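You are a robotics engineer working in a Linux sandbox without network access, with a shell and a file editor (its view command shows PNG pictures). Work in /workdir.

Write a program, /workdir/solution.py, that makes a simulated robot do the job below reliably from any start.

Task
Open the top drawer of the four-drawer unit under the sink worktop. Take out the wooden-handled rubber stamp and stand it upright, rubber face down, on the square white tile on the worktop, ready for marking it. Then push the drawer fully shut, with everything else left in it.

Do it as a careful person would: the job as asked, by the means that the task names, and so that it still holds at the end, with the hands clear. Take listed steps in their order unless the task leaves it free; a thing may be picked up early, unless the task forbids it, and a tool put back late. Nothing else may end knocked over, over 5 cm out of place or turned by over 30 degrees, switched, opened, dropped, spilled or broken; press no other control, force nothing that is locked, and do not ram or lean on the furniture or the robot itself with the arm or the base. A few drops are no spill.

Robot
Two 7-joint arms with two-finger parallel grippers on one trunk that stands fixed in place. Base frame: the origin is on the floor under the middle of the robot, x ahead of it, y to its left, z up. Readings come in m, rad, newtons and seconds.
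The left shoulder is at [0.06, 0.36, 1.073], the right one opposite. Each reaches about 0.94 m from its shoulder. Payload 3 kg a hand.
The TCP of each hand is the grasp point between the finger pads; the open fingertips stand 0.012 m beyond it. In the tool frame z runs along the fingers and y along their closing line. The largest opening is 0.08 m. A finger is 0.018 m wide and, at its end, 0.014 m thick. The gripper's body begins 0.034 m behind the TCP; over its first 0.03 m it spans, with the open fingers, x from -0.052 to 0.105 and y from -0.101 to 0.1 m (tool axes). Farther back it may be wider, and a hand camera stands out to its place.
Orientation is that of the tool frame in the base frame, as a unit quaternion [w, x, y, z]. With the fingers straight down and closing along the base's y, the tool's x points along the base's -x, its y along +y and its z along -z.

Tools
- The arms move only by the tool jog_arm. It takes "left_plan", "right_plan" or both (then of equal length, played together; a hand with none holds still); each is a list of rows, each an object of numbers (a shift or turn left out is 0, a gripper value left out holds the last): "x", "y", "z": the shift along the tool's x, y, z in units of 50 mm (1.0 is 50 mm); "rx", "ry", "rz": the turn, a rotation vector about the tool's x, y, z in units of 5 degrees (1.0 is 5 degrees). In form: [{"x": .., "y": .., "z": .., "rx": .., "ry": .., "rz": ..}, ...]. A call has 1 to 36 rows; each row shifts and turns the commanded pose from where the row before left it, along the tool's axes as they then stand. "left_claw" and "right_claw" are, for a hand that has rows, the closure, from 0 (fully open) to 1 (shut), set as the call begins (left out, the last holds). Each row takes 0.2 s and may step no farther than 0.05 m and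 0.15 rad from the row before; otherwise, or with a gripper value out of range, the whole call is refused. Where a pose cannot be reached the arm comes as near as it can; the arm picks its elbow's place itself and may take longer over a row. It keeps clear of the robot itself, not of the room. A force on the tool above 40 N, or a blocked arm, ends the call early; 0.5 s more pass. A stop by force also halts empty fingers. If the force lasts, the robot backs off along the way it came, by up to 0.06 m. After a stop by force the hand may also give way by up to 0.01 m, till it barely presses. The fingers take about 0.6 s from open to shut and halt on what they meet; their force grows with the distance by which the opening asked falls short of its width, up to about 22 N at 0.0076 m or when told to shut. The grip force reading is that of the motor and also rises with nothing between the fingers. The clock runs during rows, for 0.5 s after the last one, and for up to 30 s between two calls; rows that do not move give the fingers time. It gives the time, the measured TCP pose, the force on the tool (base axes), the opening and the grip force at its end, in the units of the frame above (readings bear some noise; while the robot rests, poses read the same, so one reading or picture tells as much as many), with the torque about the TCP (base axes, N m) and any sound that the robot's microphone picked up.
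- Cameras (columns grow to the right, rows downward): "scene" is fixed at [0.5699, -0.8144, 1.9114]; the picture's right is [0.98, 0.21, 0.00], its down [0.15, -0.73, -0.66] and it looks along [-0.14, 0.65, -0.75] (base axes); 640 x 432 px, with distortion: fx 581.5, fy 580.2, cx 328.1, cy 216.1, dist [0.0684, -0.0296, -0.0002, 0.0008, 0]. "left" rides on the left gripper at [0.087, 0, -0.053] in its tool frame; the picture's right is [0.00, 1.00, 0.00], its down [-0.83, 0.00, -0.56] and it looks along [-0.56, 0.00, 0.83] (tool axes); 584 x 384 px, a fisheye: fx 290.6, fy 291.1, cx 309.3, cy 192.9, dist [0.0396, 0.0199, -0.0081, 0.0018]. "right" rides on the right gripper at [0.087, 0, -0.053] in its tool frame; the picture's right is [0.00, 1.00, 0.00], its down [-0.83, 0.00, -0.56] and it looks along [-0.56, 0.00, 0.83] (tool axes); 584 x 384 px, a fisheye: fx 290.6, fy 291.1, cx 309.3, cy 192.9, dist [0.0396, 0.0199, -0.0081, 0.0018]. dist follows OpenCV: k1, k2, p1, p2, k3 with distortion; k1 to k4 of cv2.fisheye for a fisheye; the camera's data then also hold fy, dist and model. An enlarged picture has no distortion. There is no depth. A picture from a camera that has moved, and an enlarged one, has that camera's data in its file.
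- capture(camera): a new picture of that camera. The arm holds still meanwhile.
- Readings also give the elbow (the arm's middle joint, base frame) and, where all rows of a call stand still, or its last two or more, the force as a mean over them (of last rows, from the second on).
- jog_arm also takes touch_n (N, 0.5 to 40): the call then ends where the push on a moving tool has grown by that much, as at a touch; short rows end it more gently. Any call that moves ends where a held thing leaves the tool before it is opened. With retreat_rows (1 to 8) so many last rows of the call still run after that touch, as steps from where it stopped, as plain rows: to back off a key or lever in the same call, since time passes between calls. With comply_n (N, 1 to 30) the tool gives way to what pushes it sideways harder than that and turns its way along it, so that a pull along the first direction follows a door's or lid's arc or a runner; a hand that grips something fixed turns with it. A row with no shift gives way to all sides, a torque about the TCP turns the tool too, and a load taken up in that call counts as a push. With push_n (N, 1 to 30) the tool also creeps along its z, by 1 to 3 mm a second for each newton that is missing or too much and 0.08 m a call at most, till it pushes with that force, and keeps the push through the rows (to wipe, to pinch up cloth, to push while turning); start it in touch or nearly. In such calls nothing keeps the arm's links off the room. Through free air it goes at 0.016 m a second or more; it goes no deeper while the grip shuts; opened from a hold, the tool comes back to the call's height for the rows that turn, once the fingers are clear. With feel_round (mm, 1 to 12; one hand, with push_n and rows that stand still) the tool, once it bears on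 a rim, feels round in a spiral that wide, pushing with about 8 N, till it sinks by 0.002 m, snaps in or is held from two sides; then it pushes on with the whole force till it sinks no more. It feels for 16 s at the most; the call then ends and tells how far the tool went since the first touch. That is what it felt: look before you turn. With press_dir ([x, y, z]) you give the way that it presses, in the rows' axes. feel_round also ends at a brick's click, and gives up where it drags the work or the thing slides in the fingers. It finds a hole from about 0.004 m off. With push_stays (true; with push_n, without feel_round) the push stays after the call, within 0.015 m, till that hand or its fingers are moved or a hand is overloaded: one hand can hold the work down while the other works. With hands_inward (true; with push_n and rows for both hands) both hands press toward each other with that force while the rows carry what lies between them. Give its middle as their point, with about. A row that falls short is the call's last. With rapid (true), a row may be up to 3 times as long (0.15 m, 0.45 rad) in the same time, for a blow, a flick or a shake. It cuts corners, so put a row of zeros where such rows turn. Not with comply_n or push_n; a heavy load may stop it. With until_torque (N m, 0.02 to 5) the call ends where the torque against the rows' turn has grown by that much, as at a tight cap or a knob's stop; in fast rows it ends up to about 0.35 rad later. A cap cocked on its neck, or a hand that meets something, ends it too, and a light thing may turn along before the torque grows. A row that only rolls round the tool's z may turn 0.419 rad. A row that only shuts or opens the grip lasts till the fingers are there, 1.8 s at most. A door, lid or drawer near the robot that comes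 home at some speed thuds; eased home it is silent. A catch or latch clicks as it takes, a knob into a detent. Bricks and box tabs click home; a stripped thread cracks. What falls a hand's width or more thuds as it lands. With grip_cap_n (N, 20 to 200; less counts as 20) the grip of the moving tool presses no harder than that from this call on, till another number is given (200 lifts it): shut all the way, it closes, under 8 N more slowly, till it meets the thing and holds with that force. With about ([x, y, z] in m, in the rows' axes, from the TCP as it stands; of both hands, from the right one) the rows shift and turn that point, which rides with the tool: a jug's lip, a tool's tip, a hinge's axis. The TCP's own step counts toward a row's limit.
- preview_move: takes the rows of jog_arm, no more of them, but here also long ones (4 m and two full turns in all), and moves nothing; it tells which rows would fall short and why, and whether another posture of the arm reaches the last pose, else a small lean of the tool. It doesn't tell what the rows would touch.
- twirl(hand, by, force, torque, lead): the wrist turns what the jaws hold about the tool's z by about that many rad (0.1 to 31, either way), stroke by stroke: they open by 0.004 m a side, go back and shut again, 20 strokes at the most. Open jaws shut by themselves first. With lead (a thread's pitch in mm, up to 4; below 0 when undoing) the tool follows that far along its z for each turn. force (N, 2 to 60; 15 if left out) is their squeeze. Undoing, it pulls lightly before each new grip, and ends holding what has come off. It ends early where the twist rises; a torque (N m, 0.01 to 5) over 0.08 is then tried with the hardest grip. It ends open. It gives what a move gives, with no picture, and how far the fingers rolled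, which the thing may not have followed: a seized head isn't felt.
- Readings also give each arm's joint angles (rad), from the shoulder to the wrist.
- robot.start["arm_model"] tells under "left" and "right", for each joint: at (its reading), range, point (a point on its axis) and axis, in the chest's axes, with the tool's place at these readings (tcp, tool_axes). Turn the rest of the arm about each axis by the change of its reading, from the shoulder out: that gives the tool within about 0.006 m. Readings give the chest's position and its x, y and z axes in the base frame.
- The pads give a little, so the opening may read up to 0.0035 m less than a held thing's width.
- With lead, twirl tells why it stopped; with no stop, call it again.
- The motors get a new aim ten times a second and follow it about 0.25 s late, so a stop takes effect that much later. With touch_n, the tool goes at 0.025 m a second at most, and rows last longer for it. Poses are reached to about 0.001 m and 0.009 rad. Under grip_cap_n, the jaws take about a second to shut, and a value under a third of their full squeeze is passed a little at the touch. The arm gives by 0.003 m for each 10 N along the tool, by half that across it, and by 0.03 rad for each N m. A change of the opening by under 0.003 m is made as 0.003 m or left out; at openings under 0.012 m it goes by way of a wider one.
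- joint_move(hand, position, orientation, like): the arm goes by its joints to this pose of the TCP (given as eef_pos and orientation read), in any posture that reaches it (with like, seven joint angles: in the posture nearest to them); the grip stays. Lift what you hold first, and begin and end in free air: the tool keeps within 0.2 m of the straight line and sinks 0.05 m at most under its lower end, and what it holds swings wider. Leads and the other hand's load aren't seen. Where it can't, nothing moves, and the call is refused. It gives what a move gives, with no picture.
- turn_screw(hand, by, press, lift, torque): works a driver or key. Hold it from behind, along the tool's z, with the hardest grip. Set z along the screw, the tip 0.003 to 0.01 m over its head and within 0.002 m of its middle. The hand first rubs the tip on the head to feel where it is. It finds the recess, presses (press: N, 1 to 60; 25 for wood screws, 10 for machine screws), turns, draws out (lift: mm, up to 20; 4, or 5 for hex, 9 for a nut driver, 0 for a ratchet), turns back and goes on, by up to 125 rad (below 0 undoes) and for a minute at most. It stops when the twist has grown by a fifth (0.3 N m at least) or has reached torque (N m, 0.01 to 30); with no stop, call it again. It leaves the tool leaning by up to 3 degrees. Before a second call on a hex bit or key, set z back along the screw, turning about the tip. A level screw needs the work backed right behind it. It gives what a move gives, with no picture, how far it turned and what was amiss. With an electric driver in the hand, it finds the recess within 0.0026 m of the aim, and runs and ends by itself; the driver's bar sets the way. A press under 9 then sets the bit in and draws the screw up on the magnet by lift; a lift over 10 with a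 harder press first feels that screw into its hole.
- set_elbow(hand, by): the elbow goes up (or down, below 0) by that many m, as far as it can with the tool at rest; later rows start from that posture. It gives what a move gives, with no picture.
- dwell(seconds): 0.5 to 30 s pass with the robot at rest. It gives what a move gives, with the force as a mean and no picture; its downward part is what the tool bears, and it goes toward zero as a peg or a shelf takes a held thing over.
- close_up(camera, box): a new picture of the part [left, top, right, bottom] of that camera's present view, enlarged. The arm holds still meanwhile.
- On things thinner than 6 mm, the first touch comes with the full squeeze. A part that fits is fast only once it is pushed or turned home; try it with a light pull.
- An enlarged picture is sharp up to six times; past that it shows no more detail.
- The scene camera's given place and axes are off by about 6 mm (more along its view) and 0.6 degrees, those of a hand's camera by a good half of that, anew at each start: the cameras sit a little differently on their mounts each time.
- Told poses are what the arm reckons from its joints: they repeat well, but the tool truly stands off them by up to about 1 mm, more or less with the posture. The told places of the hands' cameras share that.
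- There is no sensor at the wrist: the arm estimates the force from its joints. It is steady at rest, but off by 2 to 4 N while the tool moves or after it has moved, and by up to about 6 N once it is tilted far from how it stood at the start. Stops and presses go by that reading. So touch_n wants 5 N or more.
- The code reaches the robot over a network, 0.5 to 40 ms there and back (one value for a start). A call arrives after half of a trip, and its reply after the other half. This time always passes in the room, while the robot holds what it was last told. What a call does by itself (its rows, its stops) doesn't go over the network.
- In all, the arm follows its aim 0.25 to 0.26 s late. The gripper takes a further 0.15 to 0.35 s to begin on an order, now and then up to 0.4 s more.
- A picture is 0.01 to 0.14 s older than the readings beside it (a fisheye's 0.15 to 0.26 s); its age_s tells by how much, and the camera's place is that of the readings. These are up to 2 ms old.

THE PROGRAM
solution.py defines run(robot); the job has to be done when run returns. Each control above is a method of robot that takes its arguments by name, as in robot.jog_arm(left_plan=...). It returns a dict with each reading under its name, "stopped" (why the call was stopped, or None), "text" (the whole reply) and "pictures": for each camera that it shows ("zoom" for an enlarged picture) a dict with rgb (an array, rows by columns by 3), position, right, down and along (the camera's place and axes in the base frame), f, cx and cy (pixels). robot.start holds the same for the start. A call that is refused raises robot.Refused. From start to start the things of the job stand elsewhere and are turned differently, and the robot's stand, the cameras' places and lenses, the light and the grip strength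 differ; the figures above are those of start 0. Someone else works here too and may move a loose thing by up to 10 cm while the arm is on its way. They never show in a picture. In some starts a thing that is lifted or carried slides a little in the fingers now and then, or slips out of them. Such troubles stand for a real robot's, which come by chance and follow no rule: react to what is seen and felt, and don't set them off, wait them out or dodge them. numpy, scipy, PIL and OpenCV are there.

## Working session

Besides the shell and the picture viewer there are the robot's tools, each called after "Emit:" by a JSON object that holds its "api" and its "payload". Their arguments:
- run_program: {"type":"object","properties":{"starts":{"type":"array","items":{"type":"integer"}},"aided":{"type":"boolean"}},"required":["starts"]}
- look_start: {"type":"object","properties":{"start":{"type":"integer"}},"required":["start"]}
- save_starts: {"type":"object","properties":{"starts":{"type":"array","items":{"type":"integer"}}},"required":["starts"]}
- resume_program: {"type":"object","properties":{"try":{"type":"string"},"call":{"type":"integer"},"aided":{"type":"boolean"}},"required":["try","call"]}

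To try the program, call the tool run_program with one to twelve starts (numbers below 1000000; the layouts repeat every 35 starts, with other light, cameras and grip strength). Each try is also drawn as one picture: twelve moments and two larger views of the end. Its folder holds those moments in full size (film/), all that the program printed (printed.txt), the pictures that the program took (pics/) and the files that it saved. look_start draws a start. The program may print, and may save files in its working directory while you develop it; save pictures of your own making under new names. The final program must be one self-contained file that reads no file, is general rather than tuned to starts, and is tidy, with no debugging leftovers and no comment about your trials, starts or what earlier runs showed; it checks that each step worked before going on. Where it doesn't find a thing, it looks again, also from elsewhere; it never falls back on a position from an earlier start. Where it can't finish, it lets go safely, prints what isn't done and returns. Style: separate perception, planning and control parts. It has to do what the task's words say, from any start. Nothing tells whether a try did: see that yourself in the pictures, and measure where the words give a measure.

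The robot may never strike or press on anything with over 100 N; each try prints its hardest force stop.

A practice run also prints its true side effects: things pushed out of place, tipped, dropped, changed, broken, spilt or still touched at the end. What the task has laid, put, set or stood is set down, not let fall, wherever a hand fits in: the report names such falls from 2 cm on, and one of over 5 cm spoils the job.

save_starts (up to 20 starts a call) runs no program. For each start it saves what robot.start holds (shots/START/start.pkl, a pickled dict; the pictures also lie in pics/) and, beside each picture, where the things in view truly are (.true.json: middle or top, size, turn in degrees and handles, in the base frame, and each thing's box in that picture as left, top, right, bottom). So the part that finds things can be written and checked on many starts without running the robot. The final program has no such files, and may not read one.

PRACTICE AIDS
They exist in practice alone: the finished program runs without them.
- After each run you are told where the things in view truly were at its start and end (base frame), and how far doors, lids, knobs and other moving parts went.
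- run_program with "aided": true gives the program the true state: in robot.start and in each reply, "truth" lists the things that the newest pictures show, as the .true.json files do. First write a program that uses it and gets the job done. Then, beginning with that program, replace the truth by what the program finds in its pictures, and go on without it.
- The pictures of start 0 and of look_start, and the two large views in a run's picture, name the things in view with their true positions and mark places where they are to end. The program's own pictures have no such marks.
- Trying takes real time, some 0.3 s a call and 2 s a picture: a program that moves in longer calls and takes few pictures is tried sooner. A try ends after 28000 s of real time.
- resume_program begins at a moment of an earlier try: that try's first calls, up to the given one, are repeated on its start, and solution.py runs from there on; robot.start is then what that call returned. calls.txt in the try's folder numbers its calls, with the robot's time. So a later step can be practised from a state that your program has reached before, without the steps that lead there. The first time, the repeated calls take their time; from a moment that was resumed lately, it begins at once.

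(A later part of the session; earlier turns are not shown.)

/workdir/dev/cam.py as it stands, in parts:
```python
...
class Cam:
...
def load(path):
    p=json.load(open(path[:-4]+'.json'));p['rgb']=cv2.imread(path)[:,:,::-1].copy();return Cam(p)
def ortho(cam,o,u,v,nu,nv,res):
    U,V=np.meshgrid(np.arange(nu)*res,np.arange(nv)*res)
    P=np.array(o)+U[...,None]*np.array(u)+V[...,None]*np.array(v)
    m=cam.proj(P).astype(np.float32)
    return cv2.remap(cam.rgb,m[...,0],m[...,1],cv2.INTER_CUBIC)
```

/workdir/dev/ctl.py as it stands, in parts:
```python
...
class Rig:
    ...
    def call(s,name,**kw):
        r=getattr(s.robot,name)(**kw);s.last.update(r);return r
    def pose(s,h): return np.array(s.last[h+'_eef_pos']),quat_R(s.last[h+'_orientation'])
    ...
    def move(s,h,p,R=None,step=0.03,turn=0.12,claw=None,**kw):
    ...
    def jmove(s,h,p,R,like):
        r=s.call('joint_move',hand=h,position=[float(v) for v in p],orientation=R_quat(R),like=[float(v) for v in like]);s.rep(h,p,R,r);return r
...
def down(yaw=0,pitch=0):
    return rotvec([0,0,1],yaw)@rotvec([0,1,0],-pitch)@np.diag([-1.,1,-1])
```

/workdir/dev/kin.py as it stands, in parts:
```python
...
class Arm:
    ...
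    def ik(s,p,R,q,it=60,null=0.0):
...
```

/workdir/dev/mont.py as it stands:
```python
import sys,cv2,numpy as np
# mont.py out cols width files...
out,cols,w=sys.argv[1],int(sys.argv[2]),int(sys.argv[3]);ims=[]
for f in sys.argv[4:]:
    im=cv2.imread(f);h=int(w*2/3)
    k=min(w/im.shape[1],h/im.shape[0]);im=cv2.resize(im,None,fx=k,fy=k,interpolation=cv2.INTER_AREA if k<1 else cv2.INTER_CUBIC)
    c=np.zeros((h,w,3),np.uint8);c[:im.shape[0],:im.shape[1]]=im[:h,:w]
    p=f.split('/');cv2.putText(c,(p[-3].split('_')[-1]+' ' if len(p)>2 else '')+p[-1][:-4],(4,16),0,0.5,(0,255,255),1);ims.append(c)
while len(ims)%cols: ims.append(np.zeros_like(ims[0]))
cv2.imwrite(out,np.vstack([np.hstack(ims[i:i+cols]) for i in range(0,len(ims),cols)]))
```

Emit:
{"api": "run_program", "payload": {"starts": [0,1,2,3,5,6,7,8,9,10,11,12], "aided": true}}

```text
start 0: the program ran to its end; ended at 28 s after 22 calls; force stops 2, the hardest at 91 N; side effects: none; picture: runs/004_start0/film.png
truly, at the start (base frame, m): top worktop drawer middle [0.751, 0.276, 0.788], slid to 0.0 (shut 0.0, open 0.475); blank tile middle [0.697, 0.066, 0.913], turned -123.0 degrees; sponge middle [0.55, 0.296, 0.926]; water spray trigger middle [0.811, 0.5, 1.09], turned to -0.0 degrees (shut 0.0, open 20.0)
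truly, at the end (base frame, m): top worktop drawer middle [0.552, 0.077, 0.788], slid to 0.2813 (shut 0.0, open 0.475); rubber stamp middle [0.404, 0.056, 0.804], turned 79.0 degrees; blank tile middle [0.697, 0.066, 0.913], turned -123.0 degrees; ink pad middle [0.564, -0.038, 0.776], turned -45.0 degrees; marker pen middle [0.496, 0.103, 0.775], turned -34.0 degrees; pencil middle [0.564, 0.174, 0.771], turned -50.0 degrees; masking tape middle [0.72, 0.117, 0.78], turned -135.0 degrees; sponge middle [0.55, 0.296, 0.926]
truly, parts that move: top worktop drawer slides from 0 (shut) to 475 (open) mm: 0 at the start, 0 to 314 on the way, 281.3 at the end; water spray trigger turns from 0 (shut) to 20 (open) degrees: -0 at the start, -0 to -0 on the way, -0 at the end; second worktop drawer slides from 0 (shut) to 475 (open) mm: 0 at the start, 0 to 0 on the way, 0 at the end; third worktop drawer slides from 0 (shut) to 475 (open) mm: 0 at the start, 0 to 0 on the way, 0 at the end
left t 21.8 at [ 0.359 -0.116  0.805] err mm [ 8.3  8.8 -0.3] rad 0.001 q [ 1.309  0.993  0.051  1.538 -1.052  1.785  1.066] F [0.4, 0.7, -0.2] gap 0.0118 22.7 STOP None
left t 24.0 at [ 0.359 -0.116  0.805] err mm [25.6 26.2 -0.3] rad 0.001 q [ 1.309  0.993  0.052  1.538 -1.051  1.787  1.066] F [0.5, 1.0, 0.3] gap 0.0399 0.1 STOP None
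left t 25.0 at [ 0.354 -0.117  0.823] err mm [  21.3   24.5 -231.8] rad 0.015 q [ 1.318  0.939  0.051  1.576 -1.044  1.784  1.051] F [-0.7, 1.5, -2.8] gap 0.0508 0.1 STOP stopped in row 3 (left hand): the force on the tool passed its limit at 91 N (the readings are from after the stop); the commanded pose is now the measured one
left t 26.2 at [ 0.371 -0.091  0.83 ] err mm [-100.1  -87.1 -225.3] rad 1.912 q [ 1.187  0.838  0.086  1.628 -0.871  1.682  1.08 ] F [0.2, -0.2, 1.1] gap 0.0598 1.0 STOP stopped (left hand): the force on the tool passed its limit at 53 N (the readings are from after the stop); the commanded pose is now the measured one
no stamp

start 1: the program ran to its end; ended at 29 s after 23 calls; force stops 0; side effects: none; picture: runs/004_start1/film.png
truly, at the start (base frame, m): top worktop drawer middle [0.926, 0.164, 0.788], slid to 0.0 (shut 0.0, open 0.475); blank tile middle [0.866, -0.016, 0.913], turned 40.0 degrees; storage jar lid middle [0.998, 0.0, 1.004], turned -90.0 degrees; storage jar middle [0.998, 0.0, 0.96], turned -90.0 degrees; sponge middle [0.798, 0.32, 0.926]
truly, at the end (base frame, m): top worktop drawer middle [0.61, 0.164, 0.788], slid to 0.3158 (shut 0.0, open 0.475); rubber stamp middle [0.475, 0.304, 0.804], turned -31.0 degrees; blank tile middle [0.866, -0.016, 0.913], turned 40.0 degrees; marker pen middle [0.585, 0.224, 0.777], turned -80.0 degrees; ink pad middle [0.525, 0.074, 0.776], turned -90.0 degrees; pencil middle [0.675, 0.224, 0.771], turned -95.0 degrees; sponge middle [0.798, 0.32, 0.926]; masking tape middle [0.745, 0.074, 0.78], turned -180.0 degrees
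truly, parts that move: top worktop drawer slides from 0 (shut) to 475 (open) mm: 0 at the start, 0 to 315.8 on the way, 315.8 at the end; second worktop drawer slides from 0 (shut) to 475 (open) mm: 0 at the start, 0 to 0 on the way, 0 at the end; third worktop drawer slides from 0 (shut) to 475 (open) mm: 0 at the start, 0 to 0 on the way, 0 at the end
right t 3.6 at [0.661 0.099 1.181] err mm [  1.  -65.3 -23.6] rad 0.042 q [ 0.641  0.853  0.094  0.508 -0.141  1.696  0.675] F [-1.4, -0.2, -0.8] gap 0.08 0.0 STOP None
right t 4.4 at [0.661 0.098 1.181] err mm [-118.8 -125.6   -3.6] rad 0.042 q [ 0.639  0.853  0.094  0.508 -0.14   1.696  0.675] F [-1.3, -0.1, -0.9] gap 0.08 0.0 STOP None
right t 5.2 at [0.663 0.098 1.181] err mm [-116.6   -6.1   -3.7] rad 0.038 q [ 0.654  0.859  0.042  0.499 -0.099  1.693  0.665] F [-0.3, -0.1, 0.1] gap 0.08 0.1 STOP None
L 0.32 stamp n -0.115 r -0.140 tilt 0 yaw -31.0 [0.06, 0.03, 0.074] [-3.0, -5.1, -1.2] (0.0116, 43.8)

start 2: the program ran to its end; ended at 31 s after 23 calls; force stops 0; side effects: none; picture: runs/004_start2/film.png
truly, at the start (base frame, m): top worktop drawer middle [0.826, 0.063, 0.788], slid to 0.0 (shut 0.0, open 0.475); blank tile middle [0.751, -0.099, 0.913], turned 97.0 degrees; storage jar lid middle [0.898, -0.1, 1.004], turned -90.0 degrees; storage jar middle [0.898, -0.1, 0.96], turned -90.0 degrees; sponge middle [0.698, 0.22, 0.926]
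truly, at the end (base frame, m): top worktop drawer middle [0.569, 0.063, 0.788], slid to 0.2576 (shut 0.0, open 0.475); rubber stamp middle [0.456, 0.149, 0.804], turned -24.0 degrees; blank tile middle [0.751, -0.099, 0.913], turned 97.0 degrees; sponge middle [0.698, 0.22, 0.926]; marker pen middle [0.562, 0.124, 0.777], turned -80.0 degrees; ink pad middle [0.502, -0.026, 0.776], turned -90.0 degrees; storage jar lid middle [0.898, -0.1, 1.004], turned -90.0 degrees
truly, parts that move: top worktop drawer slides from 0 (shut) to 475 (open) mm: 0 at the start, 0 to 257.6 on the way, 257.6 at the end; water spray trigger turns from 0 (shut) to 20 (open) degrees: -0 at the start, -0 to -0 on the way, -0 at the end; second worktop drawer slides from 0 (shut) to 475 (open) mm: 0 at the start, 0 to 0 on the way, 0 at the end; third worktop drawer slides from 0 (shut) to 475 (open) mm: 0 at the start, 0 to 0 on the way, 0 at the end
right t 6.6 at [0.657 0.112 1.189] err mm [-22.9 -10.8   3.9] rad 0.006 q [ 0.635  0.89   0.222  0.438 -0.281  1.703  0.709] F [1.4, 0.1, 0.9] gap 0.08 0.1 STOP None
right t 25.0 at [0.301 0.062 0.805] err mm [ 5.8 -1.2  0.3] rad 0.010 q [ 1.281  0.635  0.168  2.325 -1.724  1.504  1.37 ] F [0.0, -1.2, 0.7] gap 0.0397 0.0 STOP None
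L 0.26 stamp n -0.136 r -0.086 tilt 0 yaw -24.0 [0.06, 0.03, 0.074] [2.5, 3.7, -0.9] (0.0118, 43.0)

start 3: the program crashed; ended at 20 s after 20 calls; force stops 0; side effects: none; picture: runs/004_start3/film.png
truly, at the start (base frame, m): top worktop drawer middle [0.826, -0.286, 0.788], slid to 0.0 (shut 0.0, open 0.475); blank tile middle [0.624, -0.308, 0.913], turned -85.0 degrees; sponge middle [0.698, -0.13, 0.926]
truly, at the end (base frame, m): top worktop drawer middle [0.673, -0.286, 0.788], slid to 0.1527 (shut 0.0, open 0.475); rubber stamp middle [0.534, -0.168, 0.804], turned 125.0 degrees; blank tile middle [0.624, -0.308, 0.913], turned -85.0 degrees; ink pad middle [0.618, -0.396, 0.776], turned -90.0 degrees; marker pen middle [0.678, -0.246, 0.777], turned -80.0 degrees; sponge middle [0.698, -0.13, 0.926]; spare stirring stick middle [0.791, -0.378, 0.623], turned -179.0 degrees; second worktop drawer middle [0.826, -0.286, 0.643], slid to 0.0 (shut 0.0, open 0.475)
truly, parts that move: top worktop drawer slides from 0 (shut) to 475 (open) mm: 0 at the start, 0 to 152.7 on the way, 152.7 at the end; second worktop drawer slides from 0 (shut) to 475 (open) mm: 0 at the start, 0 to 0 on the way, 0 at the end; third worktop drawer slides from 0 (shut) to 475 (open) mm: 0 at the start, 0 to 0 on the way, 0 at the end
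left t 4.0 at [ 0.538 -0.209  1.2  ] err mm [-21.9  76.8  -5.4] rad 0.044 q [ 0.852  0.836  0.143  0.485 -0.194  1.756  0.906] F [-1.4, -0.4, -0.6] gap 0.0799 0.1 STOP None
left t 4.7 at [ 0.539 -0.208  1.198] err mm [-140.8   17.6   13.1] rad 0.044 q [ 0.848  0.834  0.143  0.492 -0.194  1.752  0.904] F [-2.3, -0.7, 0.9] gap 0.0799 0.1 STOP None
left t 5.5 at [ 0.539 -0.208  1.198] err mm [-140.8  137.5   13.3] rad 0.044 q [ 0.848  0.834  0.143  0.492 -0.194  1.752  0.904] F [-2.2, -0.8, 0.8] gap 0.0799 0.1 STOP None
left t 6.8 at [ 0.527 -0.251  1.117] err mm [ 7.5 35.2 61.7] rad 0.052 q [ 0.894  0.977  0.133  0.447 -0.157  1.695  0.944] F [-1.9, -0.5, 0.6] gap 0.0799 0.0 STOP None
left t 17.2 at [ 0.427 -0.285  0.805] err mm [106.6   0.5  -0.4] rad 0.003 q [ 1.408  1.068 -0.164  1.422 -1.592  1.197  0.918] F [0.3, 2.8, -0.5] gap 0.0118 40.3 STOP None
left t 19.4 at [ 0.426 -0.286  0.805] err mm [130.6  -0.2   0.3] rad 0.003 q [ 1.41   1.066 -0.164  1.424 -1.59   1.199  0.916] F [-3.3, -0.1, 0.0] gap 0.0396 0.1 STOP None
left t 20.1 at [ 0.426 -0.286  0.805] err mm [ 130.6   -0.2 -249.6] rad 0.003 q [ 1.41   1.066 -0.164  1.424 -1.59   1.199  0.916] F [-3.4, -0.1, 0.0] gap 0.0396 0.0 STOP None
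Traceback (most recent call last):
  File "solution.py", line 140, in run
    g.jmove(H,p,R,q);g.grip(H,0)
    ~~~~~~~^^^^^^^^^
  File "solution.py", line 100, in jmove
    r=s.call('joint_move',hand=h,position=[float(v) for v in p],orientation=R_quat(R),like=[float(v) for v in like]);s.rep(h,p,R,r);return r
  File "solution.py", line 78, in call
    r=getattr(s.robot,name)(**kw);s.last.update(r);return r
Refused: it found no way there; nothing moved

start 5: the program ran to its end; ended at 30 s after 22 calls; force stops 2, the hardest at 54 N; side effects: none; picture: runs/004_start5/film.png
truly, at the start (base frame, m): top worktop drawer middle [0.771, -0.256, 0.788], slid to 0.0 (shut 0.0, open 0.475); blank tile middle [0.799, -0.252, 0.913], turned -175.0 degrees; storage jar lid middle [0.706, -0.423, 1.004], turned -135.0 degrees; storage jar middle [0.706, -0.423, 0.96], turned -135.0 degrees; sponge middle [0.791, -0.055, 0.926]; water spray trigger middle [0.995, -0.316, 1.09], turned to -0.0 degrees (shut 0.0, open 20.0); kitchen roll middle [0.861, -0.55, 1.025], turned 135.0 degrees
truly, at the end (base frame, m): top worktop drawer middle [0.572, -0.058, 0.788], slid to 0.2804 (shut 0.0, open 0.475); rubber stamp middle [0.573, 0.129, 0.804], turned 72.0 degrees; blank tile middle [0.799, -0.252, 0.913], turned -175.0 degrees; ink pad middle [0.443, -0.055, 0.776], turned -135.0 degrees; marker pen middle [0.591, 0.009, 0.777], turned -125.0 degrees; pencil middle [0.655, -0.055, 0.771], turned -140.0 degrees; masking tape middle [0.598, -0.211, 0.78], turned 135.0 degrees; sponge middle [0.791, -0.055, 0.926]
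truly, parts that move: top worktop drawer slides from 0 (shut) to 475 (open) mm: 0 at the start, 0 to 317.3 on the way, 280.4 at the end; water spray trigger turns from 0 (shut) to 20 (open) degrees: -0 at the start, -0 to -0 on the way, -0 at the end; second worktop drawer slides from 0 (shut) to 475 (open) mm: 0 at the start, 0 to 0 on the way, 0 at the end; third worktop drawer slides from 0 (shut) to 475 (open) mm: 0 at the start, 0 to 0 on the way, 0 at the end
right t 26.0 at [0.372 0.144 0.806] err mm [ 18.8 -18.2   1.1] rad 0.006 q [ 1.316  1.065  0.037  1.391 -1.063  1.81   0.995] F [3.8, 1.4, -1.5] gap 0.0397 0.0 STOP None
right t 27.0 at [0.37  0.144 0.823] err mm [  17.2  -17.8 -232.5] rad 0.014 q [ 1.318  1.018  0.04   1.431 -1.063  1.806  0.99 ] F [2.0, 0.6, -1.9] gap 0.0486 2.4 STOP stopped in row 3 (right hand): the force on the tool passed its limit at 54 N (the readings are from after the stop); the commanded pose is now the measured one
right t 28.2 at [0.389 0.116 0.829] err mm [-102.3   91.9 -225.7] rad 1.913 q [ 1.215  0.909  0.044  1.494 -0.867  1.7    1.021] F [2.2, 1.7, -0.1] gap 0.057 0.1 STOP stopped (right hand): the force on the tool passed its limit at 53 N (the readings are from after the stop); the commanded pose is now the measured one
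no stamp

start 6: the program ran to its end; ended at 29 s after 23 calls; force stops 0; side effects: none; picture: runs/004_start6/film.png
truly, at the start (base frame, m): top worktop drawer middle [0.776, 0.013, 0.788], slid to 0.0 (shut 0.0, open 0.475); blank tile middle [0.886, 0.07, 0.913], turned -97.0 degrees; sponge middle [0.648, 0.17, 0.926]; storage jar lid middle [0.848, -0.15, 1.004], turned -90.0 degrees; storage jar middle [0.848, -0.15, 0.96], turned -90.0 degrees; water spray trigger middle [0.977, 0.13, 1.09], turned to -0.0 degrees (shut 0.0, open 20.0); water spray middle [1.008, 0.13, 1.022], turned 0.0 degrees
truly, at the end (base frame, m): top worktop drawer middle [0.567, 0.013, 0.788], slid to 0.209 (shut 0.0, open 0.475); rubber stamp middle [0.447, 0.05, 0.804], turned -43.0 degrees; blank tile middle [0.886, 0.07, 0.913], turned -97.0 degrees; sponge middle [0.648, 0.17, 0.926]; marker pen middle [0.535, 0.074, 0.777], turned -80.0 degrees; ink pad middle [0.475, -0.076, 0.776], turned -90.0 degrees; storage jar lid middle [0.848, -0.15, 1.004], turned -90.0 degrees; storage jar middle [0.848, -0.15, 0.96], turned -90.0 degrees
truly, parts that move: top worktop drawer slides from 0 (shut) to 475 (open) mm: 0 at the start, 0 to 209 on the way, 209 at the end; water spray trigger turns from 0 (shut) to 20 (open) degrees: -0 at the start, -0 to -0 on the way, -0 at the end; second worktop drawer slides from 0 (shut) to 475 (open) mm: 0 at the start, 0 to 0 on the way, 0 at the end; third worktop drawer slides from 0 (shut) to 475 (open) mm: 0 at the start, 0 to 0 on the way, 0 at the end
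right t 22.6 at [0.3   0.012 0.805] err mm [ 5.4 -0.9  0. ] rad 0.003 q [ 1.127  0.602  0.291  2.459 -1.77   1.573  1.44 ] F [0.6, -0.2, 3.3] gap 0.0397 0.1 STOP None
L 0.21 stamp n -0.127 r -0.037 tilt 0 yaw -43.0 [0.06, 0.03, 0.074] [3.4, 1.6, 5.6] (0.0118, 41.0)

start 7: the program ran to its end; ended at 32 s after 23 calls; force stops 0; side effects: none; picture: runs/004_start7/film.png
truly, at the start (base frame, m): top worktop drawer middle [0.776, -0.086, 0.788], slid to 0.0 (shut 0.0, open 0.475); blank tile middle [0.756, -0.098, 0.913], turned 43.0 degrees; sponge middle [0.648, 0.07, 0.926]; storage jar lid middle [0.848, -0.25, 1.004], turned -90.0 degrees; storage jar middle [0.848, -0.25, 0.96], turned -90.0 degrees
truly, at the end (base frame, m): top worktop drawer middle [0.569, -0.086, 0.788], slid to 0.2067 (shut 0.0, open 0.475); rubber stamp middle [0.456, 0.038, 0.804], turned 14.0 degrees; blank tile middle [0.756, -0.098, 0.913], turned 43.0 degrees; sponge middle [0.648, 0.07, 0.926]; marker pen middle [0.547, -0.026, 0.777], turned -80.0 degrees; ink pad middle [0.487, -0.176, 0.776], turned -90.0 degrees; storage jar lid middle [0.848, -0.25, 1.004], turned -90.0 degrees; storage jar middle [0.848, -0.25, 0.96], turned -90.0 degrees
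truly, parts that move: top worktop drawer slides from 0 (shut) to 475 (open) mm: 0 at the start, 0 to 206.7 on the way, 206.7 at the end; water spray trigger turns from 0 (shut) to 20 (open) degrees: -0 at the start, -0 to -0 on the way, -0 at the end; second worktop drawer slides from 0 (shut) to 475 (open) mm: 0 at the start, 0 to 0 on the way, 0 at the end; third worktop drawer slides from 0 (shut) to 475 (open) mm: 0 at the start, 0 to 0 on the way, 0 at the end
left t 25.2 at [ 0.3   -0.086  0.807] err mm [4.6 0.  2.4] rad 0.010 q [ 1.297  0.656  0.162  2.257 -1.703  1.496  1.333] F [-0.7, -0.7, -3.5] gap 0.0398 0.1 STOP None
L 0.21 stamp n -0.136 r -0.124 tilt 0 yaw 14.0 [0.06, 0.03, 0.074] [2.0, -2.7, -19.6] (0.0117, 24.2)

start 8: the program ran to its end; ended at 34 s after 23 calls; force stops 0; side effects: none; picture: runs/004_start8/film.png
truly, at the start (base frame, m): top worktop drawer middle [0.826, -0.037, 0.788], slid to 0.0 (shut 0.0, open 0.475); blank tile middle [0.892, -0.035, 0.913], turned 122.0 degrees; sponge middle [0.698, 0.12, 0.926]; storage jar lid middle [0.898, -0.2, 1.004], turned -90.0 degrees; storage jar middle [0.898, -0.2, 0.96], turned -90.0 degrees; water spray trigger middle [1.027, 0.08, 1.09], turned to -0.0 degrees (shut 0.0, open 20.0)
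truly, at the end (base frame, m): top worktop drawer middle [0.568, -0.037, 0.788], slid to 0.2584 (shut 0.0, open 0.475); rubber stamp middle [0.44, 0.097, 0.804], turned 47.0 degrees; blank tile middle [0.892, -0.035, 0.913], turned 122.0 degrees; sponge middle [0.698, 0.12, 0.926]; marker pen middle [0.561, 0.024, 0.777], turned -80.0 degrees; ink pad middle [0.5, -0.126, 0.776], turned -90.0 degrees; pencil middle [0.651, 0.024, 0.771], turned -95.0 degrees; storage jar lid middle [0.898, -0.2, 1.004], turned -90.0 degrees
truly, parts that move: top worktop drawer slides from 0 (shut) to 475 (open) mm: 0 at the start, 0 to 258.4 on the way, 258.4 at the end; water spray trigger turns from 0 (shut) to 20 (open) degrees: -0 at the start, -0 to -0 on the way, -0 at the end; second worktop drawer slides from 0 (shut) to 475 (open) mm: 0 at the start, 0 to 0 on the way, 0 at the end; third worktop drawer slides from 0 (shut) to 475 (open) mm: 0 at the start, 0 to 0 on the way, 0 at the end
right t 27.0 at [ 0.301 -0.037  0.805] err mm [5.6 0.  0.1] rad 0.003 q [ 1.079  0.562  0.311  2.587 -1.794  1.587  1.518] F [3.6, 2.6, 1.7] gap 0.0396 0.1 STOP None
L 0.26 stamp n -0.120 r -0.134 tilt 0 yaw 47.0 [0.06, 0.03, 0.074] [6.4, 2.8, 2.0] (0.0116, 37.5)

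start 9: the program ran to its end; ended at 30 s after 23 calls; force stops 0; side effects: none; picture: runs/004_start9/film.png
truly, at the start (base frame, m): top worktop drawer middle [1.026, 0.063, 0.788], slid to 0.0 (shut 0.0, open 0.475); blank tile middle [0.857, -0.095, 0.913], turned 41.0 degrees; sponge middle [0.898, 0.22, 0.926]
truly, at the end (base frame, m): top worktop drawer middle [0.706, 0.063, 0.788], slid to 0.3201 (shut 0.0, open 0.475); rubber stamp middle [0.587, 0.126, 0.804], turned 69.0 degrees; blank tile middle [0.857, -0.095, 0.913], turned 41.0 degrees; marker pen middle [0.684, 0.124, 0.777], turned -80.0 degrees; ink pad middle [0.624, -0.026, 0.776], turned -90.0 degrees; pencil middle [0.774, 0.124, 0.771], turned -95.0 degrees; sponge middle [0.898, 0.22, 0.926]; masking tape middle [0.844, -0.026, 0.78], turned 180.0 degrees
truly, parts that move: top worktop drawer slides from 0 (shut) to 475 (open) mm: 0 at the start, 0 to 320.1 on the way, 320.1 at the end; second worktop drawer slides from 0 (shut) to 475 (open) mm: 0 at the start, 0 to 0 on the way, 0 at the end; third worktop drawer slides from 0 (shut) to 475 (open) mm: 0 at the start, 0 to 0 on the way, 0 at the end
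right t 4.8 at [0.72  0.005 1.193] err mm [-40.5 -57.7 -11.8] rad 0.034 q [ 0.482  0.846  0.131  0.494 -0.162  1.705  0.538] F [-0.4, 0.5, -1.5] gap 0.08 0.1 STOP None
right t 5.5 at [0.719 0.005 1.193] err mm [-160.6 -117.9    8.3] rad 0.034 q [ 0.482  0.845  0.131  0.496 -0.162  1.705  0.538] F [-0.6, 0.2, -1.0] gap 0.08 0.0 STOP None
right t 6.2 at [0.72  0.005 1.192] err mm [-159.8    2.1    7.4] rad 0.034 q [ 0.483  0.853  0.127  0.482 -0.162  1.709  0.536] F [-0.5, 0.1, -1.3] gap 0.08 0.1 STOP None
L 0.32 stamp n -0.127 r -0.063 tilt 0 yaw 69.0 [0.06, 0.03, 0.074] [5.3, 2.8, 0.8] (0.0118, 41.9)

start 10: the program ran to its end; ended at 31 s after 23 calls; force stops 0; side effects: none; picture: runs/004_start10/film.png
truly, at the start (base frame, m): top worktop drawer middle [0.776, 0.013, 0.788], slid to 0.0 (shut 0.0, open 0.475); blank tile middle [0.631, -0.116, 0.913], turned 68.0 degrees; sponge middle [0.648, 0.17, 0.926]; storage jar lid middle [0.848, -0.15, 1.004], turned -90.0 degrees; storage jar middle [0.848, -0.15, 0.96], turned -90.0 degrees
truly, at the end (base frame, m): top worktop drawer middle [0.566, 0.013, 0.788], slid to 0.2098 (shut 0.0, open 0.475); rubber stamp middle [0.432, 0.033, 0.804], turned 115.0 degrees; blank tile middle [0.631, -0.116, 0.913], turned 68.0 degrees; sponge middle [0.648, 0.17, 0.926]; marker pen middle [0.559, 0.074, 0.777], turned -80.0 degrees; ink pad middle [0.499, -0.076, 0.776], turned -90.0 degrees; storage jar lid middle [0.848, -0.15, 1.004], turned -90.0 degrees; storage jar middle [0.848, -0.15, 0.96], turned -90.0 degrees
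truly, parts that move: top worktop drawer slides from 0 (shut) to 475 (open) mm: 0 at the start, 0 to 209.8 on the way, 209.8 at the end; water spray trigger turns from 0 (shut) to 20 (open) degrees: -0 at the start, -0 to -0 on the way, -0 at the end; second worktop drawer slides from 0 (shut) to 475 (open) mm: 0 at the start, 0 to 0 on the way, 0 at the end; third worktop drawer slides from 0 (shut) to 475 (open) mm: 0 at the start, 0 to 0 on the way, 0 at the end
right t 24.1 at [0.3   0.013 0.805] err mm [ 4.8 -0.1  0.2] rad 0.003 q [ 1.002  0.625  0.408  2.463 -1.806  1.637  1.428] F [-0.7, -3.7, -1.2] gap 0.0395 0.1 STOP None
L 0.21 stamp n -0.112 r -0.020 tilt 0 yaw 115.0 [0.06, 0.03, 0.074] [-1.1, -3.1, 0.2] (0.0115, 32.9)

start 11: the program ran to its end; ended at 32 s after 23 calls; force stops 0; side effects: none; picture: runs/004_start11/film.png
truly, at the start (base frame, m): top worktop drawer middle [0.876, 0.013, 0.788], slid to 0.0 (shut 0.0, open 0.475); blank tile middle [0.727, -0.075, 0.913], turned 114.0 degrees; sponge middle [0.748, 0.17, 0.926]; storage jar lid middle [0.948, -0.15, 1.004], turned -90.0 degrees; storage jar middle [0.948, -0.15, 0.96], turned -90.0 degrees
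truly, at the end (base frame, m): top worktop drawer middle [0.567, 0.013, 0.788], slid to 0.3091 (shut 0.0, open 0.475); rubber stamp middle [0.43, 0.052, 0.804], turned 132.0 degrees; blank tile middle [0.727, -0.075, 0.913], turned 114.0 degrees; marker pen middle [0.554, 0.074, 0.777], turned -80.0 degrees; ink pad middle [0.494, -0.076, 0.776], turned -90.0 degrees; sponge middle [0.748, 0.17, 0.926]; pencil middle [0.644, 0.074, 0.771], turned -95.0 degrees; masking tape middle [0.714, -0.076, 0.78], turned 180.0 degrees
truly, parts that move: top worktop drawer slides from 0 (shut) to 475 (open) mm: 0 at the start, 0 to 309.1 on the way, 309.1 at the end; water spray trigger turns from 0 (shut) to 20 (open) degrees: -0 at the start, -0 to -0 on the way, -0 at the end; second worktop drawer slides from 0 (shut) to 475 (open) mm: 0 at the start, 0 to 0 on the way, 0 at the end; third worktop drawer slides from 0 (shut) to 475 (open) mm: 0 at the start, 0 to 0 on the way, 0 at the end
right t 6.5 at [0.698 0.057 1.189] err mm [-32.2 -15.9   4.2] rad 0.007 q [ 0.546  0.887  0.197  0.442 -0.244  1.696  0.623] F [-1.1, 0.6, 0.9] gap 0.0801 0.0 STOP None
right t 25.4 at [0.3   0.013 0.804] err mm [ 4.7 -0.1 -1. ] rad 0.010 q [ 1.098  0.616  0.325  2.452 -1.772  1.599  1.44 ] F [-5.8, 1.3, 1.8] gap 0.0398 0.0 STOP None
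L 0.31 stamp n -0.110 r -0.039 tilt 0 yaw 132.0 [0.06, 0.03, 0.074] [-0.8, 2.5, 5.4] (0.0117, 34.8)

start 12: the program ran to its end; ended at 31 s after 23 calls; force stops 0; side effects: none; picture: runs/004_start12/film.png
truly, at the start (base frame, m): top worktop drawer middle [0.822, 0.205, 0.788], slid to 0.0 (shut 0.0, open 0.475); blank tile middle [0.716, 0.305, 0.913], turned -142.0 degrees; sponge middle [0.621, 0.225, 0.926]; water spray trigger middle [0.882, 0.429, 1.09], turned to -0.0 degrees (shut 0.0, open 20.0); storage jar lid middle [0.989, 0.14, 1.004], turned -45.0 degrees
truly, at the end (base frame, m): top worktop drawer middle [0.597, -0.02, 0.788], slid to 0.3178 (shut 0.0, open 0.475); rubber stamp middle [0.486, -0.088, 0.804], turned 90.0 degrees; blank tile middle [0.716, 0.305, 0.913], turned -142.0 degrees; marker pen middle [0.542, 0.011, 0.777], turned -35.0 degrees; ink pad middle [0.606, -0.138, 0.776], turned -45.0 degrees; pencil middle [0.606, 0.074, 0.771], turned -50.0 degrees; sponge middle [0.621, 0.225, 0.926]; masking tape middle [0.762, 0.018, 0.78], turned -135.0 degrees
truly, parts that move: top worktop drawer slides from 0 (shut) to 475 (open) mm: 0 at the start, 0 to 318.7 on the way, 317.8 at the end; water spray trigger turns from 0 (shut) to 20 (open) degrees: -0 at the start, -0 to -0 on the way, -0 at the end; second worktop drawer slides from 0 (shut) to 475 (open) mm: 0 at the start, 0 to 0 on the way, 0 at the end; third worktop drawer slides from 0 (shut) to 475 (open) mm: 0 at the start, 0 to 0 on the way, 0 at the end
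left t 7.5 at [0.75  0.069 1.184] err mm [-11.1   9.9  -0.6] rad 0.006 q [ 0.412  0.885  0.096  0.44  -0.218  1.765  1.208] F [-1.1, 1.2, 2.6] gap 0.0801 0.0 STOP None
left t 24.6 at [ 0.413 -0.204  0.804] err mm [ 9.4  9.4 -1.3] rad 0.010 q [ 1.335  1.34  -0.035  0.899 -1.091  1.876  0.771] F [1.5, -1.6, 2.2] gap 0.0396 0.0 STOP None
left t 26.3 at [ 0.406 -0.211  1.015] err mm [  1.9   1.5 -40.3] rad 0.002 q [ 1.375  0.913 -0.059  1.15  -1.121  1.953  0.604] F [3.6, -1.0, 2.3] gap 0.0396 0.1 STOP None
L 0.32 stamp n -0.121 r -0.030 tilt 0 yaw 90.0 [0.06, 0.03, 0.074] [1.7, 3.6, 7.8] (0.0117, 40.1)
```

```bash
cd /workdir/runs; ls 004_start0/film; python3 ../dev/mont.py /tmp/a.png 3 600 004_start0/film/07* 004_start5/film/07* 004_start3/film/11* 004_start12/film/07* 004_start6/film/07*  004_start7/film/07*
```

```text
00_0s.png
01_0s.png
02_5s.png
03_5s.png
04_12s.png
05_12s.png
06_22s.png
07_22s.png
08_28s.png
09_28s.png
10_28s.png
11_28s.png
```

View /tmp/a.png

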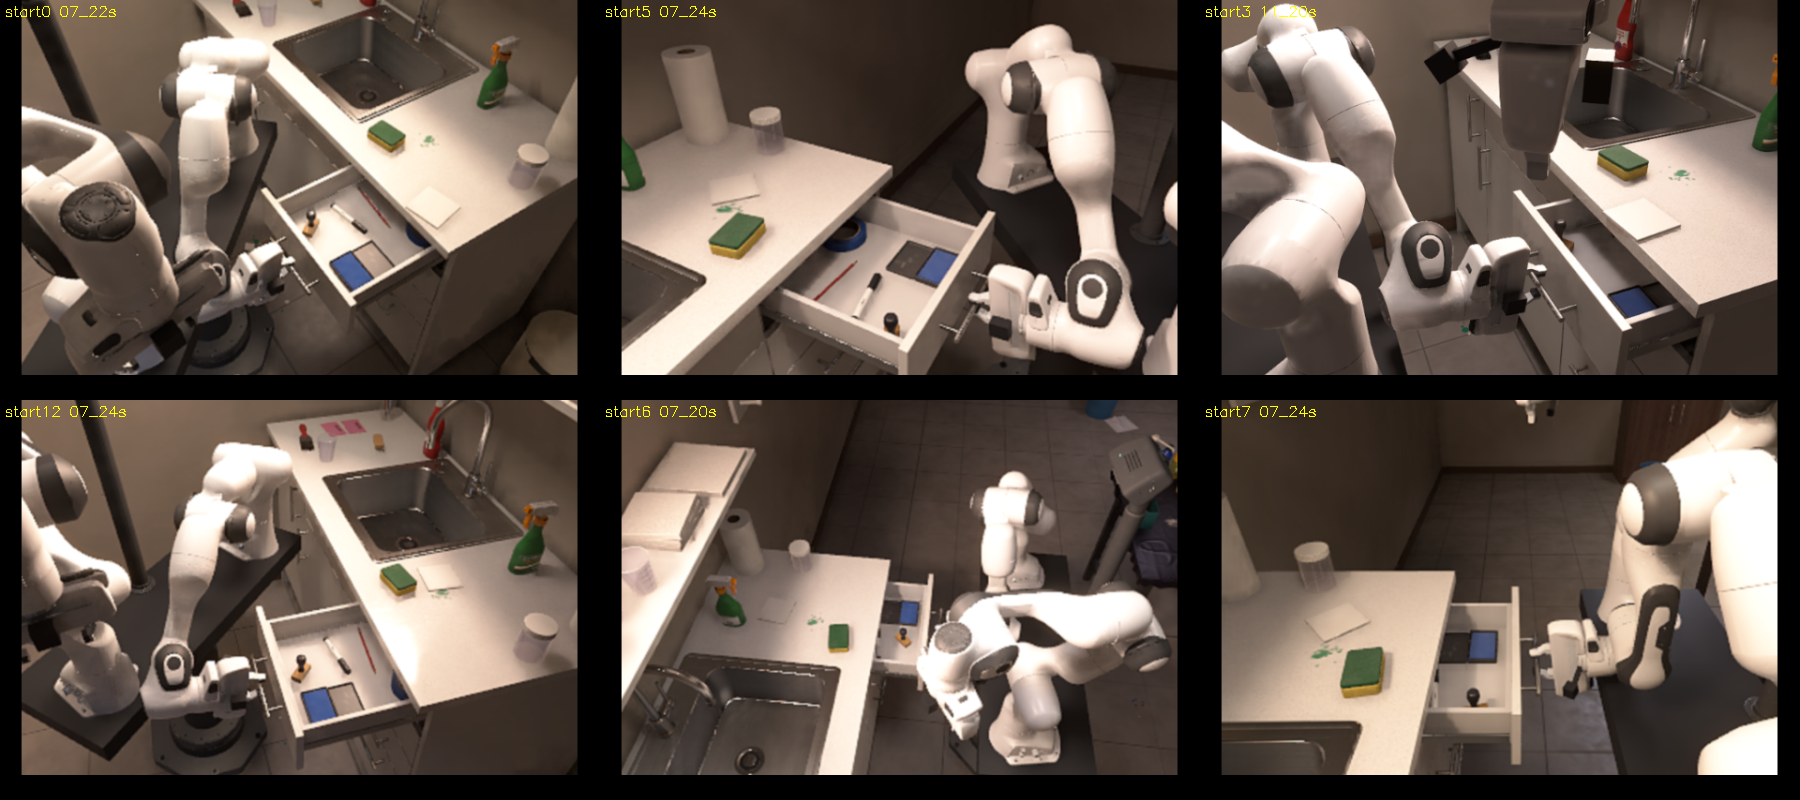

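```bash
cd /workdir/dev; cat > e3.py <<'E'
def run(robot):
    np.set_printoptions(precision=3,suppress=True,linewidth=200)
    g=Rig(robot);st=robot.start;log={}
    aL=Arm(st,'left')
    g.move('right',[0.45,-0.30,1.10],down(0))
    # left camera looks along -y
    along=np.array([0,-1.,0]);right=np.array([1.,0,0]);dn=np.cross(along,right)
    Ct=np.array([[0,1,0],[-0.83,0,-0.56],[-0.56,0,0.83]]);Ct/=np.linalg.norm(Ct,axis=1)[:,None]
    R=np.array([right,dn,along]).T@Ct
    p=np.array([0.45,0.15,1.17])-R@np.array([0.087,0,-0.053])
    q,e=aL.ik(p,R,aL.q0,null=1.0);print(q,e,R)
    g.jmove('left',p,R,q)
    for i,y in enumerate([0,np.pi/2,np.pi,-np.pi/2]):
        if i==3: g.move('right',[0.45,-0.30,1.10],down(np.pi/2));g.move('right',[0.45,-0.30,1.10],down(0))
        g.move('right',[0.45,-0.30,1.10],down(y))
        res=g.call('close_up',camera='left',box=[190,70,430,310])
        log[i]=dict(pic=res['pictures']['zoom'],pose=g.pose('right'))
    g.move('right',[0.45,-0.30,1.10],down(0))
    for tgt in [[0.1,-0.3,0.8],[1.2,-0.3,1.1],[0.45,0.1,1.1],[0.5,-0.3,1.1]]:
        p0,R0=g.pose('right')
        rows=g.rows(p0,R0,np.array(tgt),R0,0.2,1)
        r=robot.preview_move(right_plan=rows);print({k:v for k,v in r.items()})
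    pickle.dump(log,open('log.pkl','wb'))
E
cat camc.py kin.py ctl.py e3.py > ../solution.py; python3 ../solution.py
```

```text
(no output)
```

Emit:
{"api": "run_program", "payload": {"starts": [9]}}

```text
start 9: the program ran to its end; ended at 26 s after 17 calls; force stops 0; side effects: none; picture: runs/005_start9/film.png
truly, at the start (base frame, m): top worktop drawer middle [1.026, 0.063, 0.788], slid to 0.0 (shut 0.0, open 0.475); blank tile middle [0.857, -0.095, 0.913], turned 41.0 degrees; sponge middle [0.898, 0.22, 0.926]
truly, at the end (base frame, m): top worktop drawer middle [1.026, 0.063, 0.788], slid to 0.0 (shut 0.0, open 0.475); blank tile middle [0.857, -0.095, 0.913], turned 41.0 degrees
truly, parts that move: top worktop drawer slides from 0 (shut) to 475 (open) mm: 0 at the start, 0 to 0 on the way, 0 at the end
[ 0.682 -0.445 -0.215  2.375  0.993  0.943 -1.616] 1.3885093162731852e-05 [[ 0.     1.     0.   ]
 [ 0.559  0.    -0.829]
 [-0.829  0.    -0.559]]
{'stopped': None, 'text': 'right hand would fall short: row 2, 3 (row 2: joint 2, 4 at its end (1 is at the shoulder); short by 0.092 m and 0.0 rad; no clear posture reaches the last pose from here)', 'right hand would fall short': 'row 2, 3 (row 2: joint 2, 4 at its end (1 is at the shoulder); short by 0.092 m and 0.0 rad; no clear posture reaches the last pose from here)', 'pictures': {}}
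{'stopped': None, 'text': 'right hand would fall short: row 3, 4 (row 3: the arm is stretched; short by 0.187 m and 0.0 rad; no clear posture reaches the last pose from here)', 'right hand would fall short': 'row 3, 4 (row 3: the arm is stretched; short by 0.187 m and 0.0 rad; no clear posture reaches the last pose from here)', 'pictures': {}}
{'stopped': None, 'text': 'right hand would fall short: row 3 (row 3: the arm would meet the other arm; short by 0.083 m and 0.0 rad; no clear posture reaches the last pose from here; it does with the tool turned by [0.524, 0.0, 0.0] rad about the base axes)', 'right hand would fall short': 'row 3 (row 3: the arm would meet the other arm; short by 0.083 m and 0.0 rad; no clear posture reaches the last pose from here; it does with the tool turned by [0.524, 0.0, 0.0] rad about the base axes)', 'pictures': {}}
{'stopped': None, 'text': 'every row is in reach', 'every row is in reach': '', 'pictures': {}}
```

```bash
cd /workdir/dev; python3 - <<'E'
from cam import *
L=pickle.load(open('../runs/005_start9/log.pkl','rb'));ims=[]
for i in range(4):
    c=Cam(L[i]['pic']);p,R=L[i]['pose']
    u=R[:,0] if i%2==0 else R[:,1]
    im=ortho(c,p-u*0.15-R[:,2]*0.25,u,R[:,2],750,700,0.0004).copy()
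    for k in range(-14,15,2):
        x=int((0.15+k/100)/0.0004);cv2.line(im,(x,0),(x,12),(0,255,0),1);cv2.putText(im,str(k),(x-8,26),0,0.4,(0,255,0));im[::10,x]=(0,255,0)
    for k in range(-24,3,2):
        y=int((0.25+k/100)/0.0004);cv2.putText(im,str(k),(0,y+4),0,0.4,(0,255,0));im[y,::10]=(0,255,0)
    cv2.putText(im,'xy'[i%2],(700,60),0,1,(255,255,0));ims.append(im)
cv2.imwrite('/tmp/a.png',np.vstack([np.hstack(ims[:2]),np.hstack(ims[2:])])[:,:,::-1])
E
```

```text
(no output)
```

View /tmp/a.png

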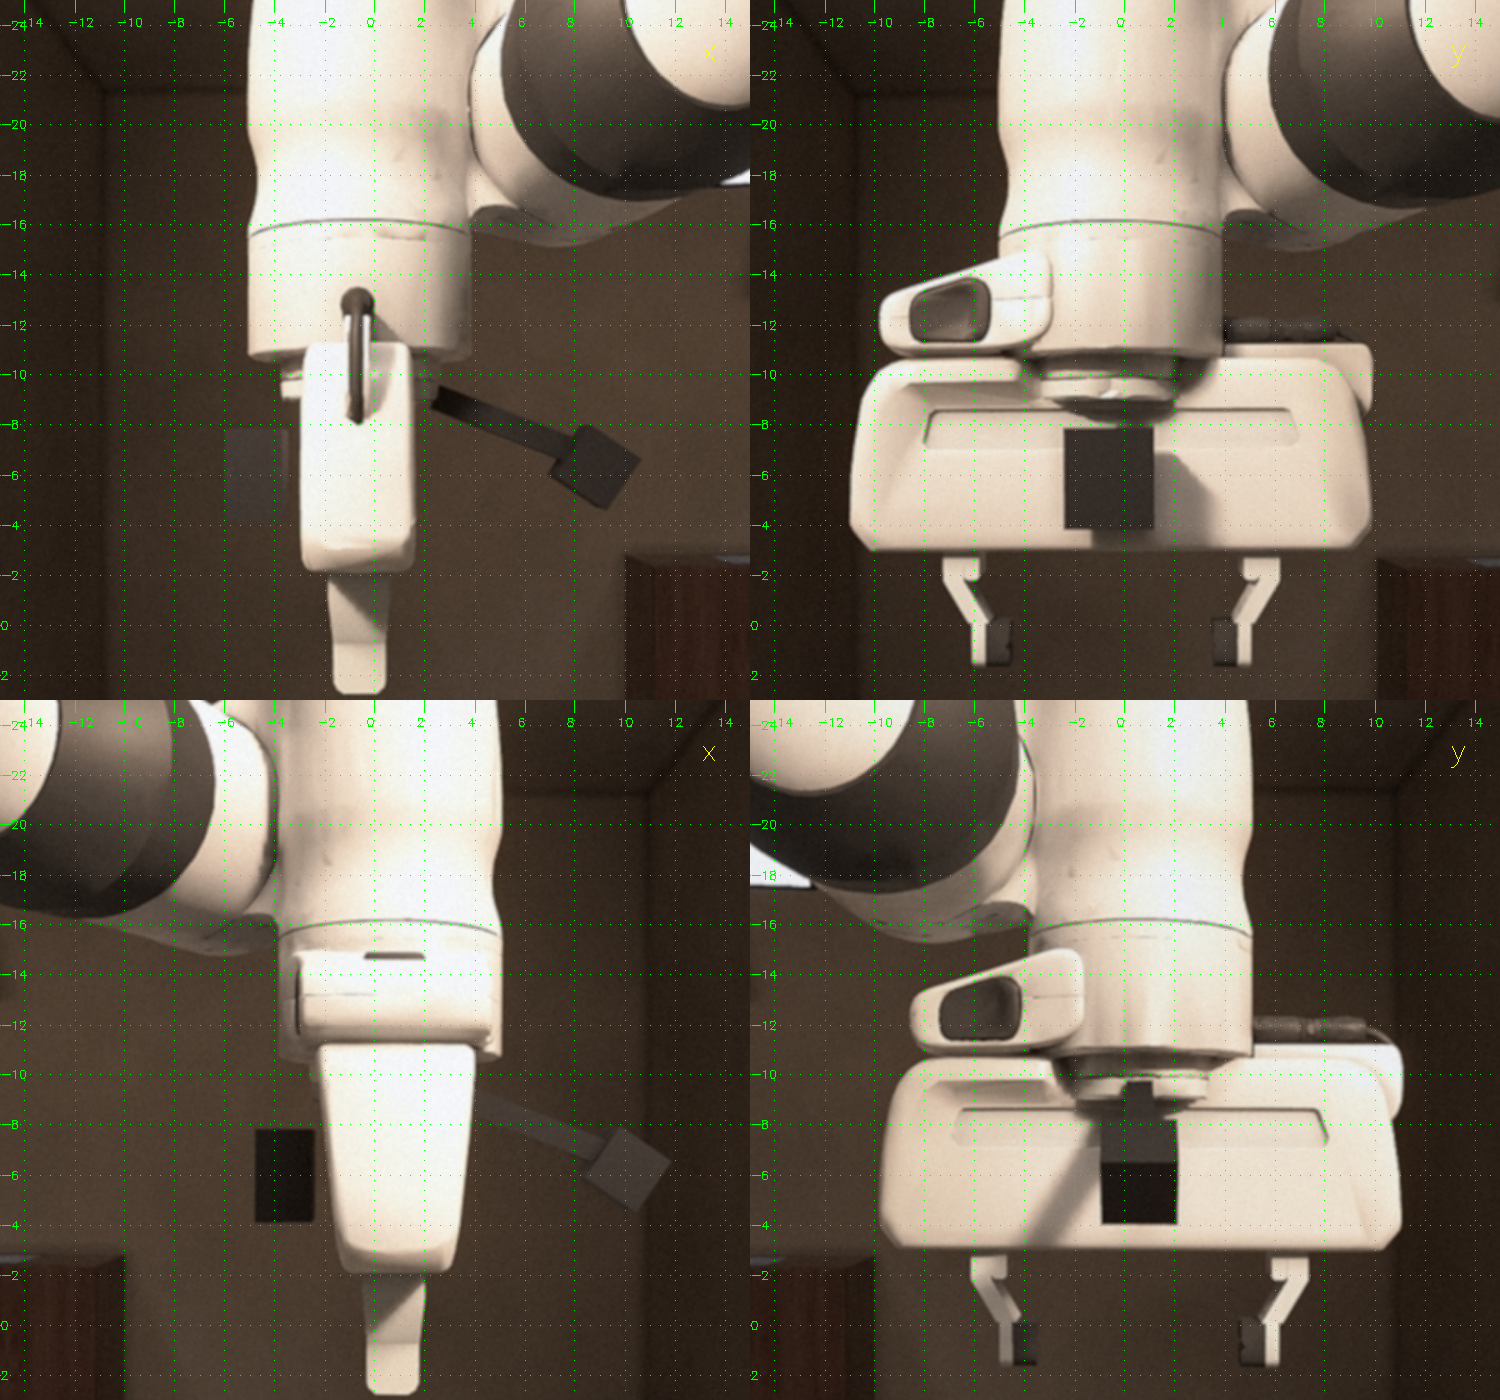

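```bash
cd /workdir/dev; python3 - <<'E'
from cam import *
ims=[]
for s in [1,2,6,7,8,9,10,11,12]:
    L=pickle.load(open(f'../runs/004_start{s}/log.pkl','rb'))
    ims.append(cv2.resize(L['dz']['pic']['rgb'],(480,480)))
cv2.imwrite('/tmp/a.png',np.vstack([np.hstack(ims[i:i+3]) for i in (0,3,6)])[:,:,::-1])
ims=[]
for s in [1,2,6,7,8,10,11,12]:
    L=pickle.load(open(f'../runs/004_start{s}/log.pkl','rb'))
    a=L['w1']['pic']['rgb'];b=L['w1z']['pic']['rgb']
    ims.append(np.hstack([a,cv2.resize(b,(384,384))]))
cv2.imwrite('/tmp/b.png',np.vstack([np.hstack(ims[i:i+2]) for i in (0,2,4,6)])[:,:,::-1])
E
```

```text
(no output)
```

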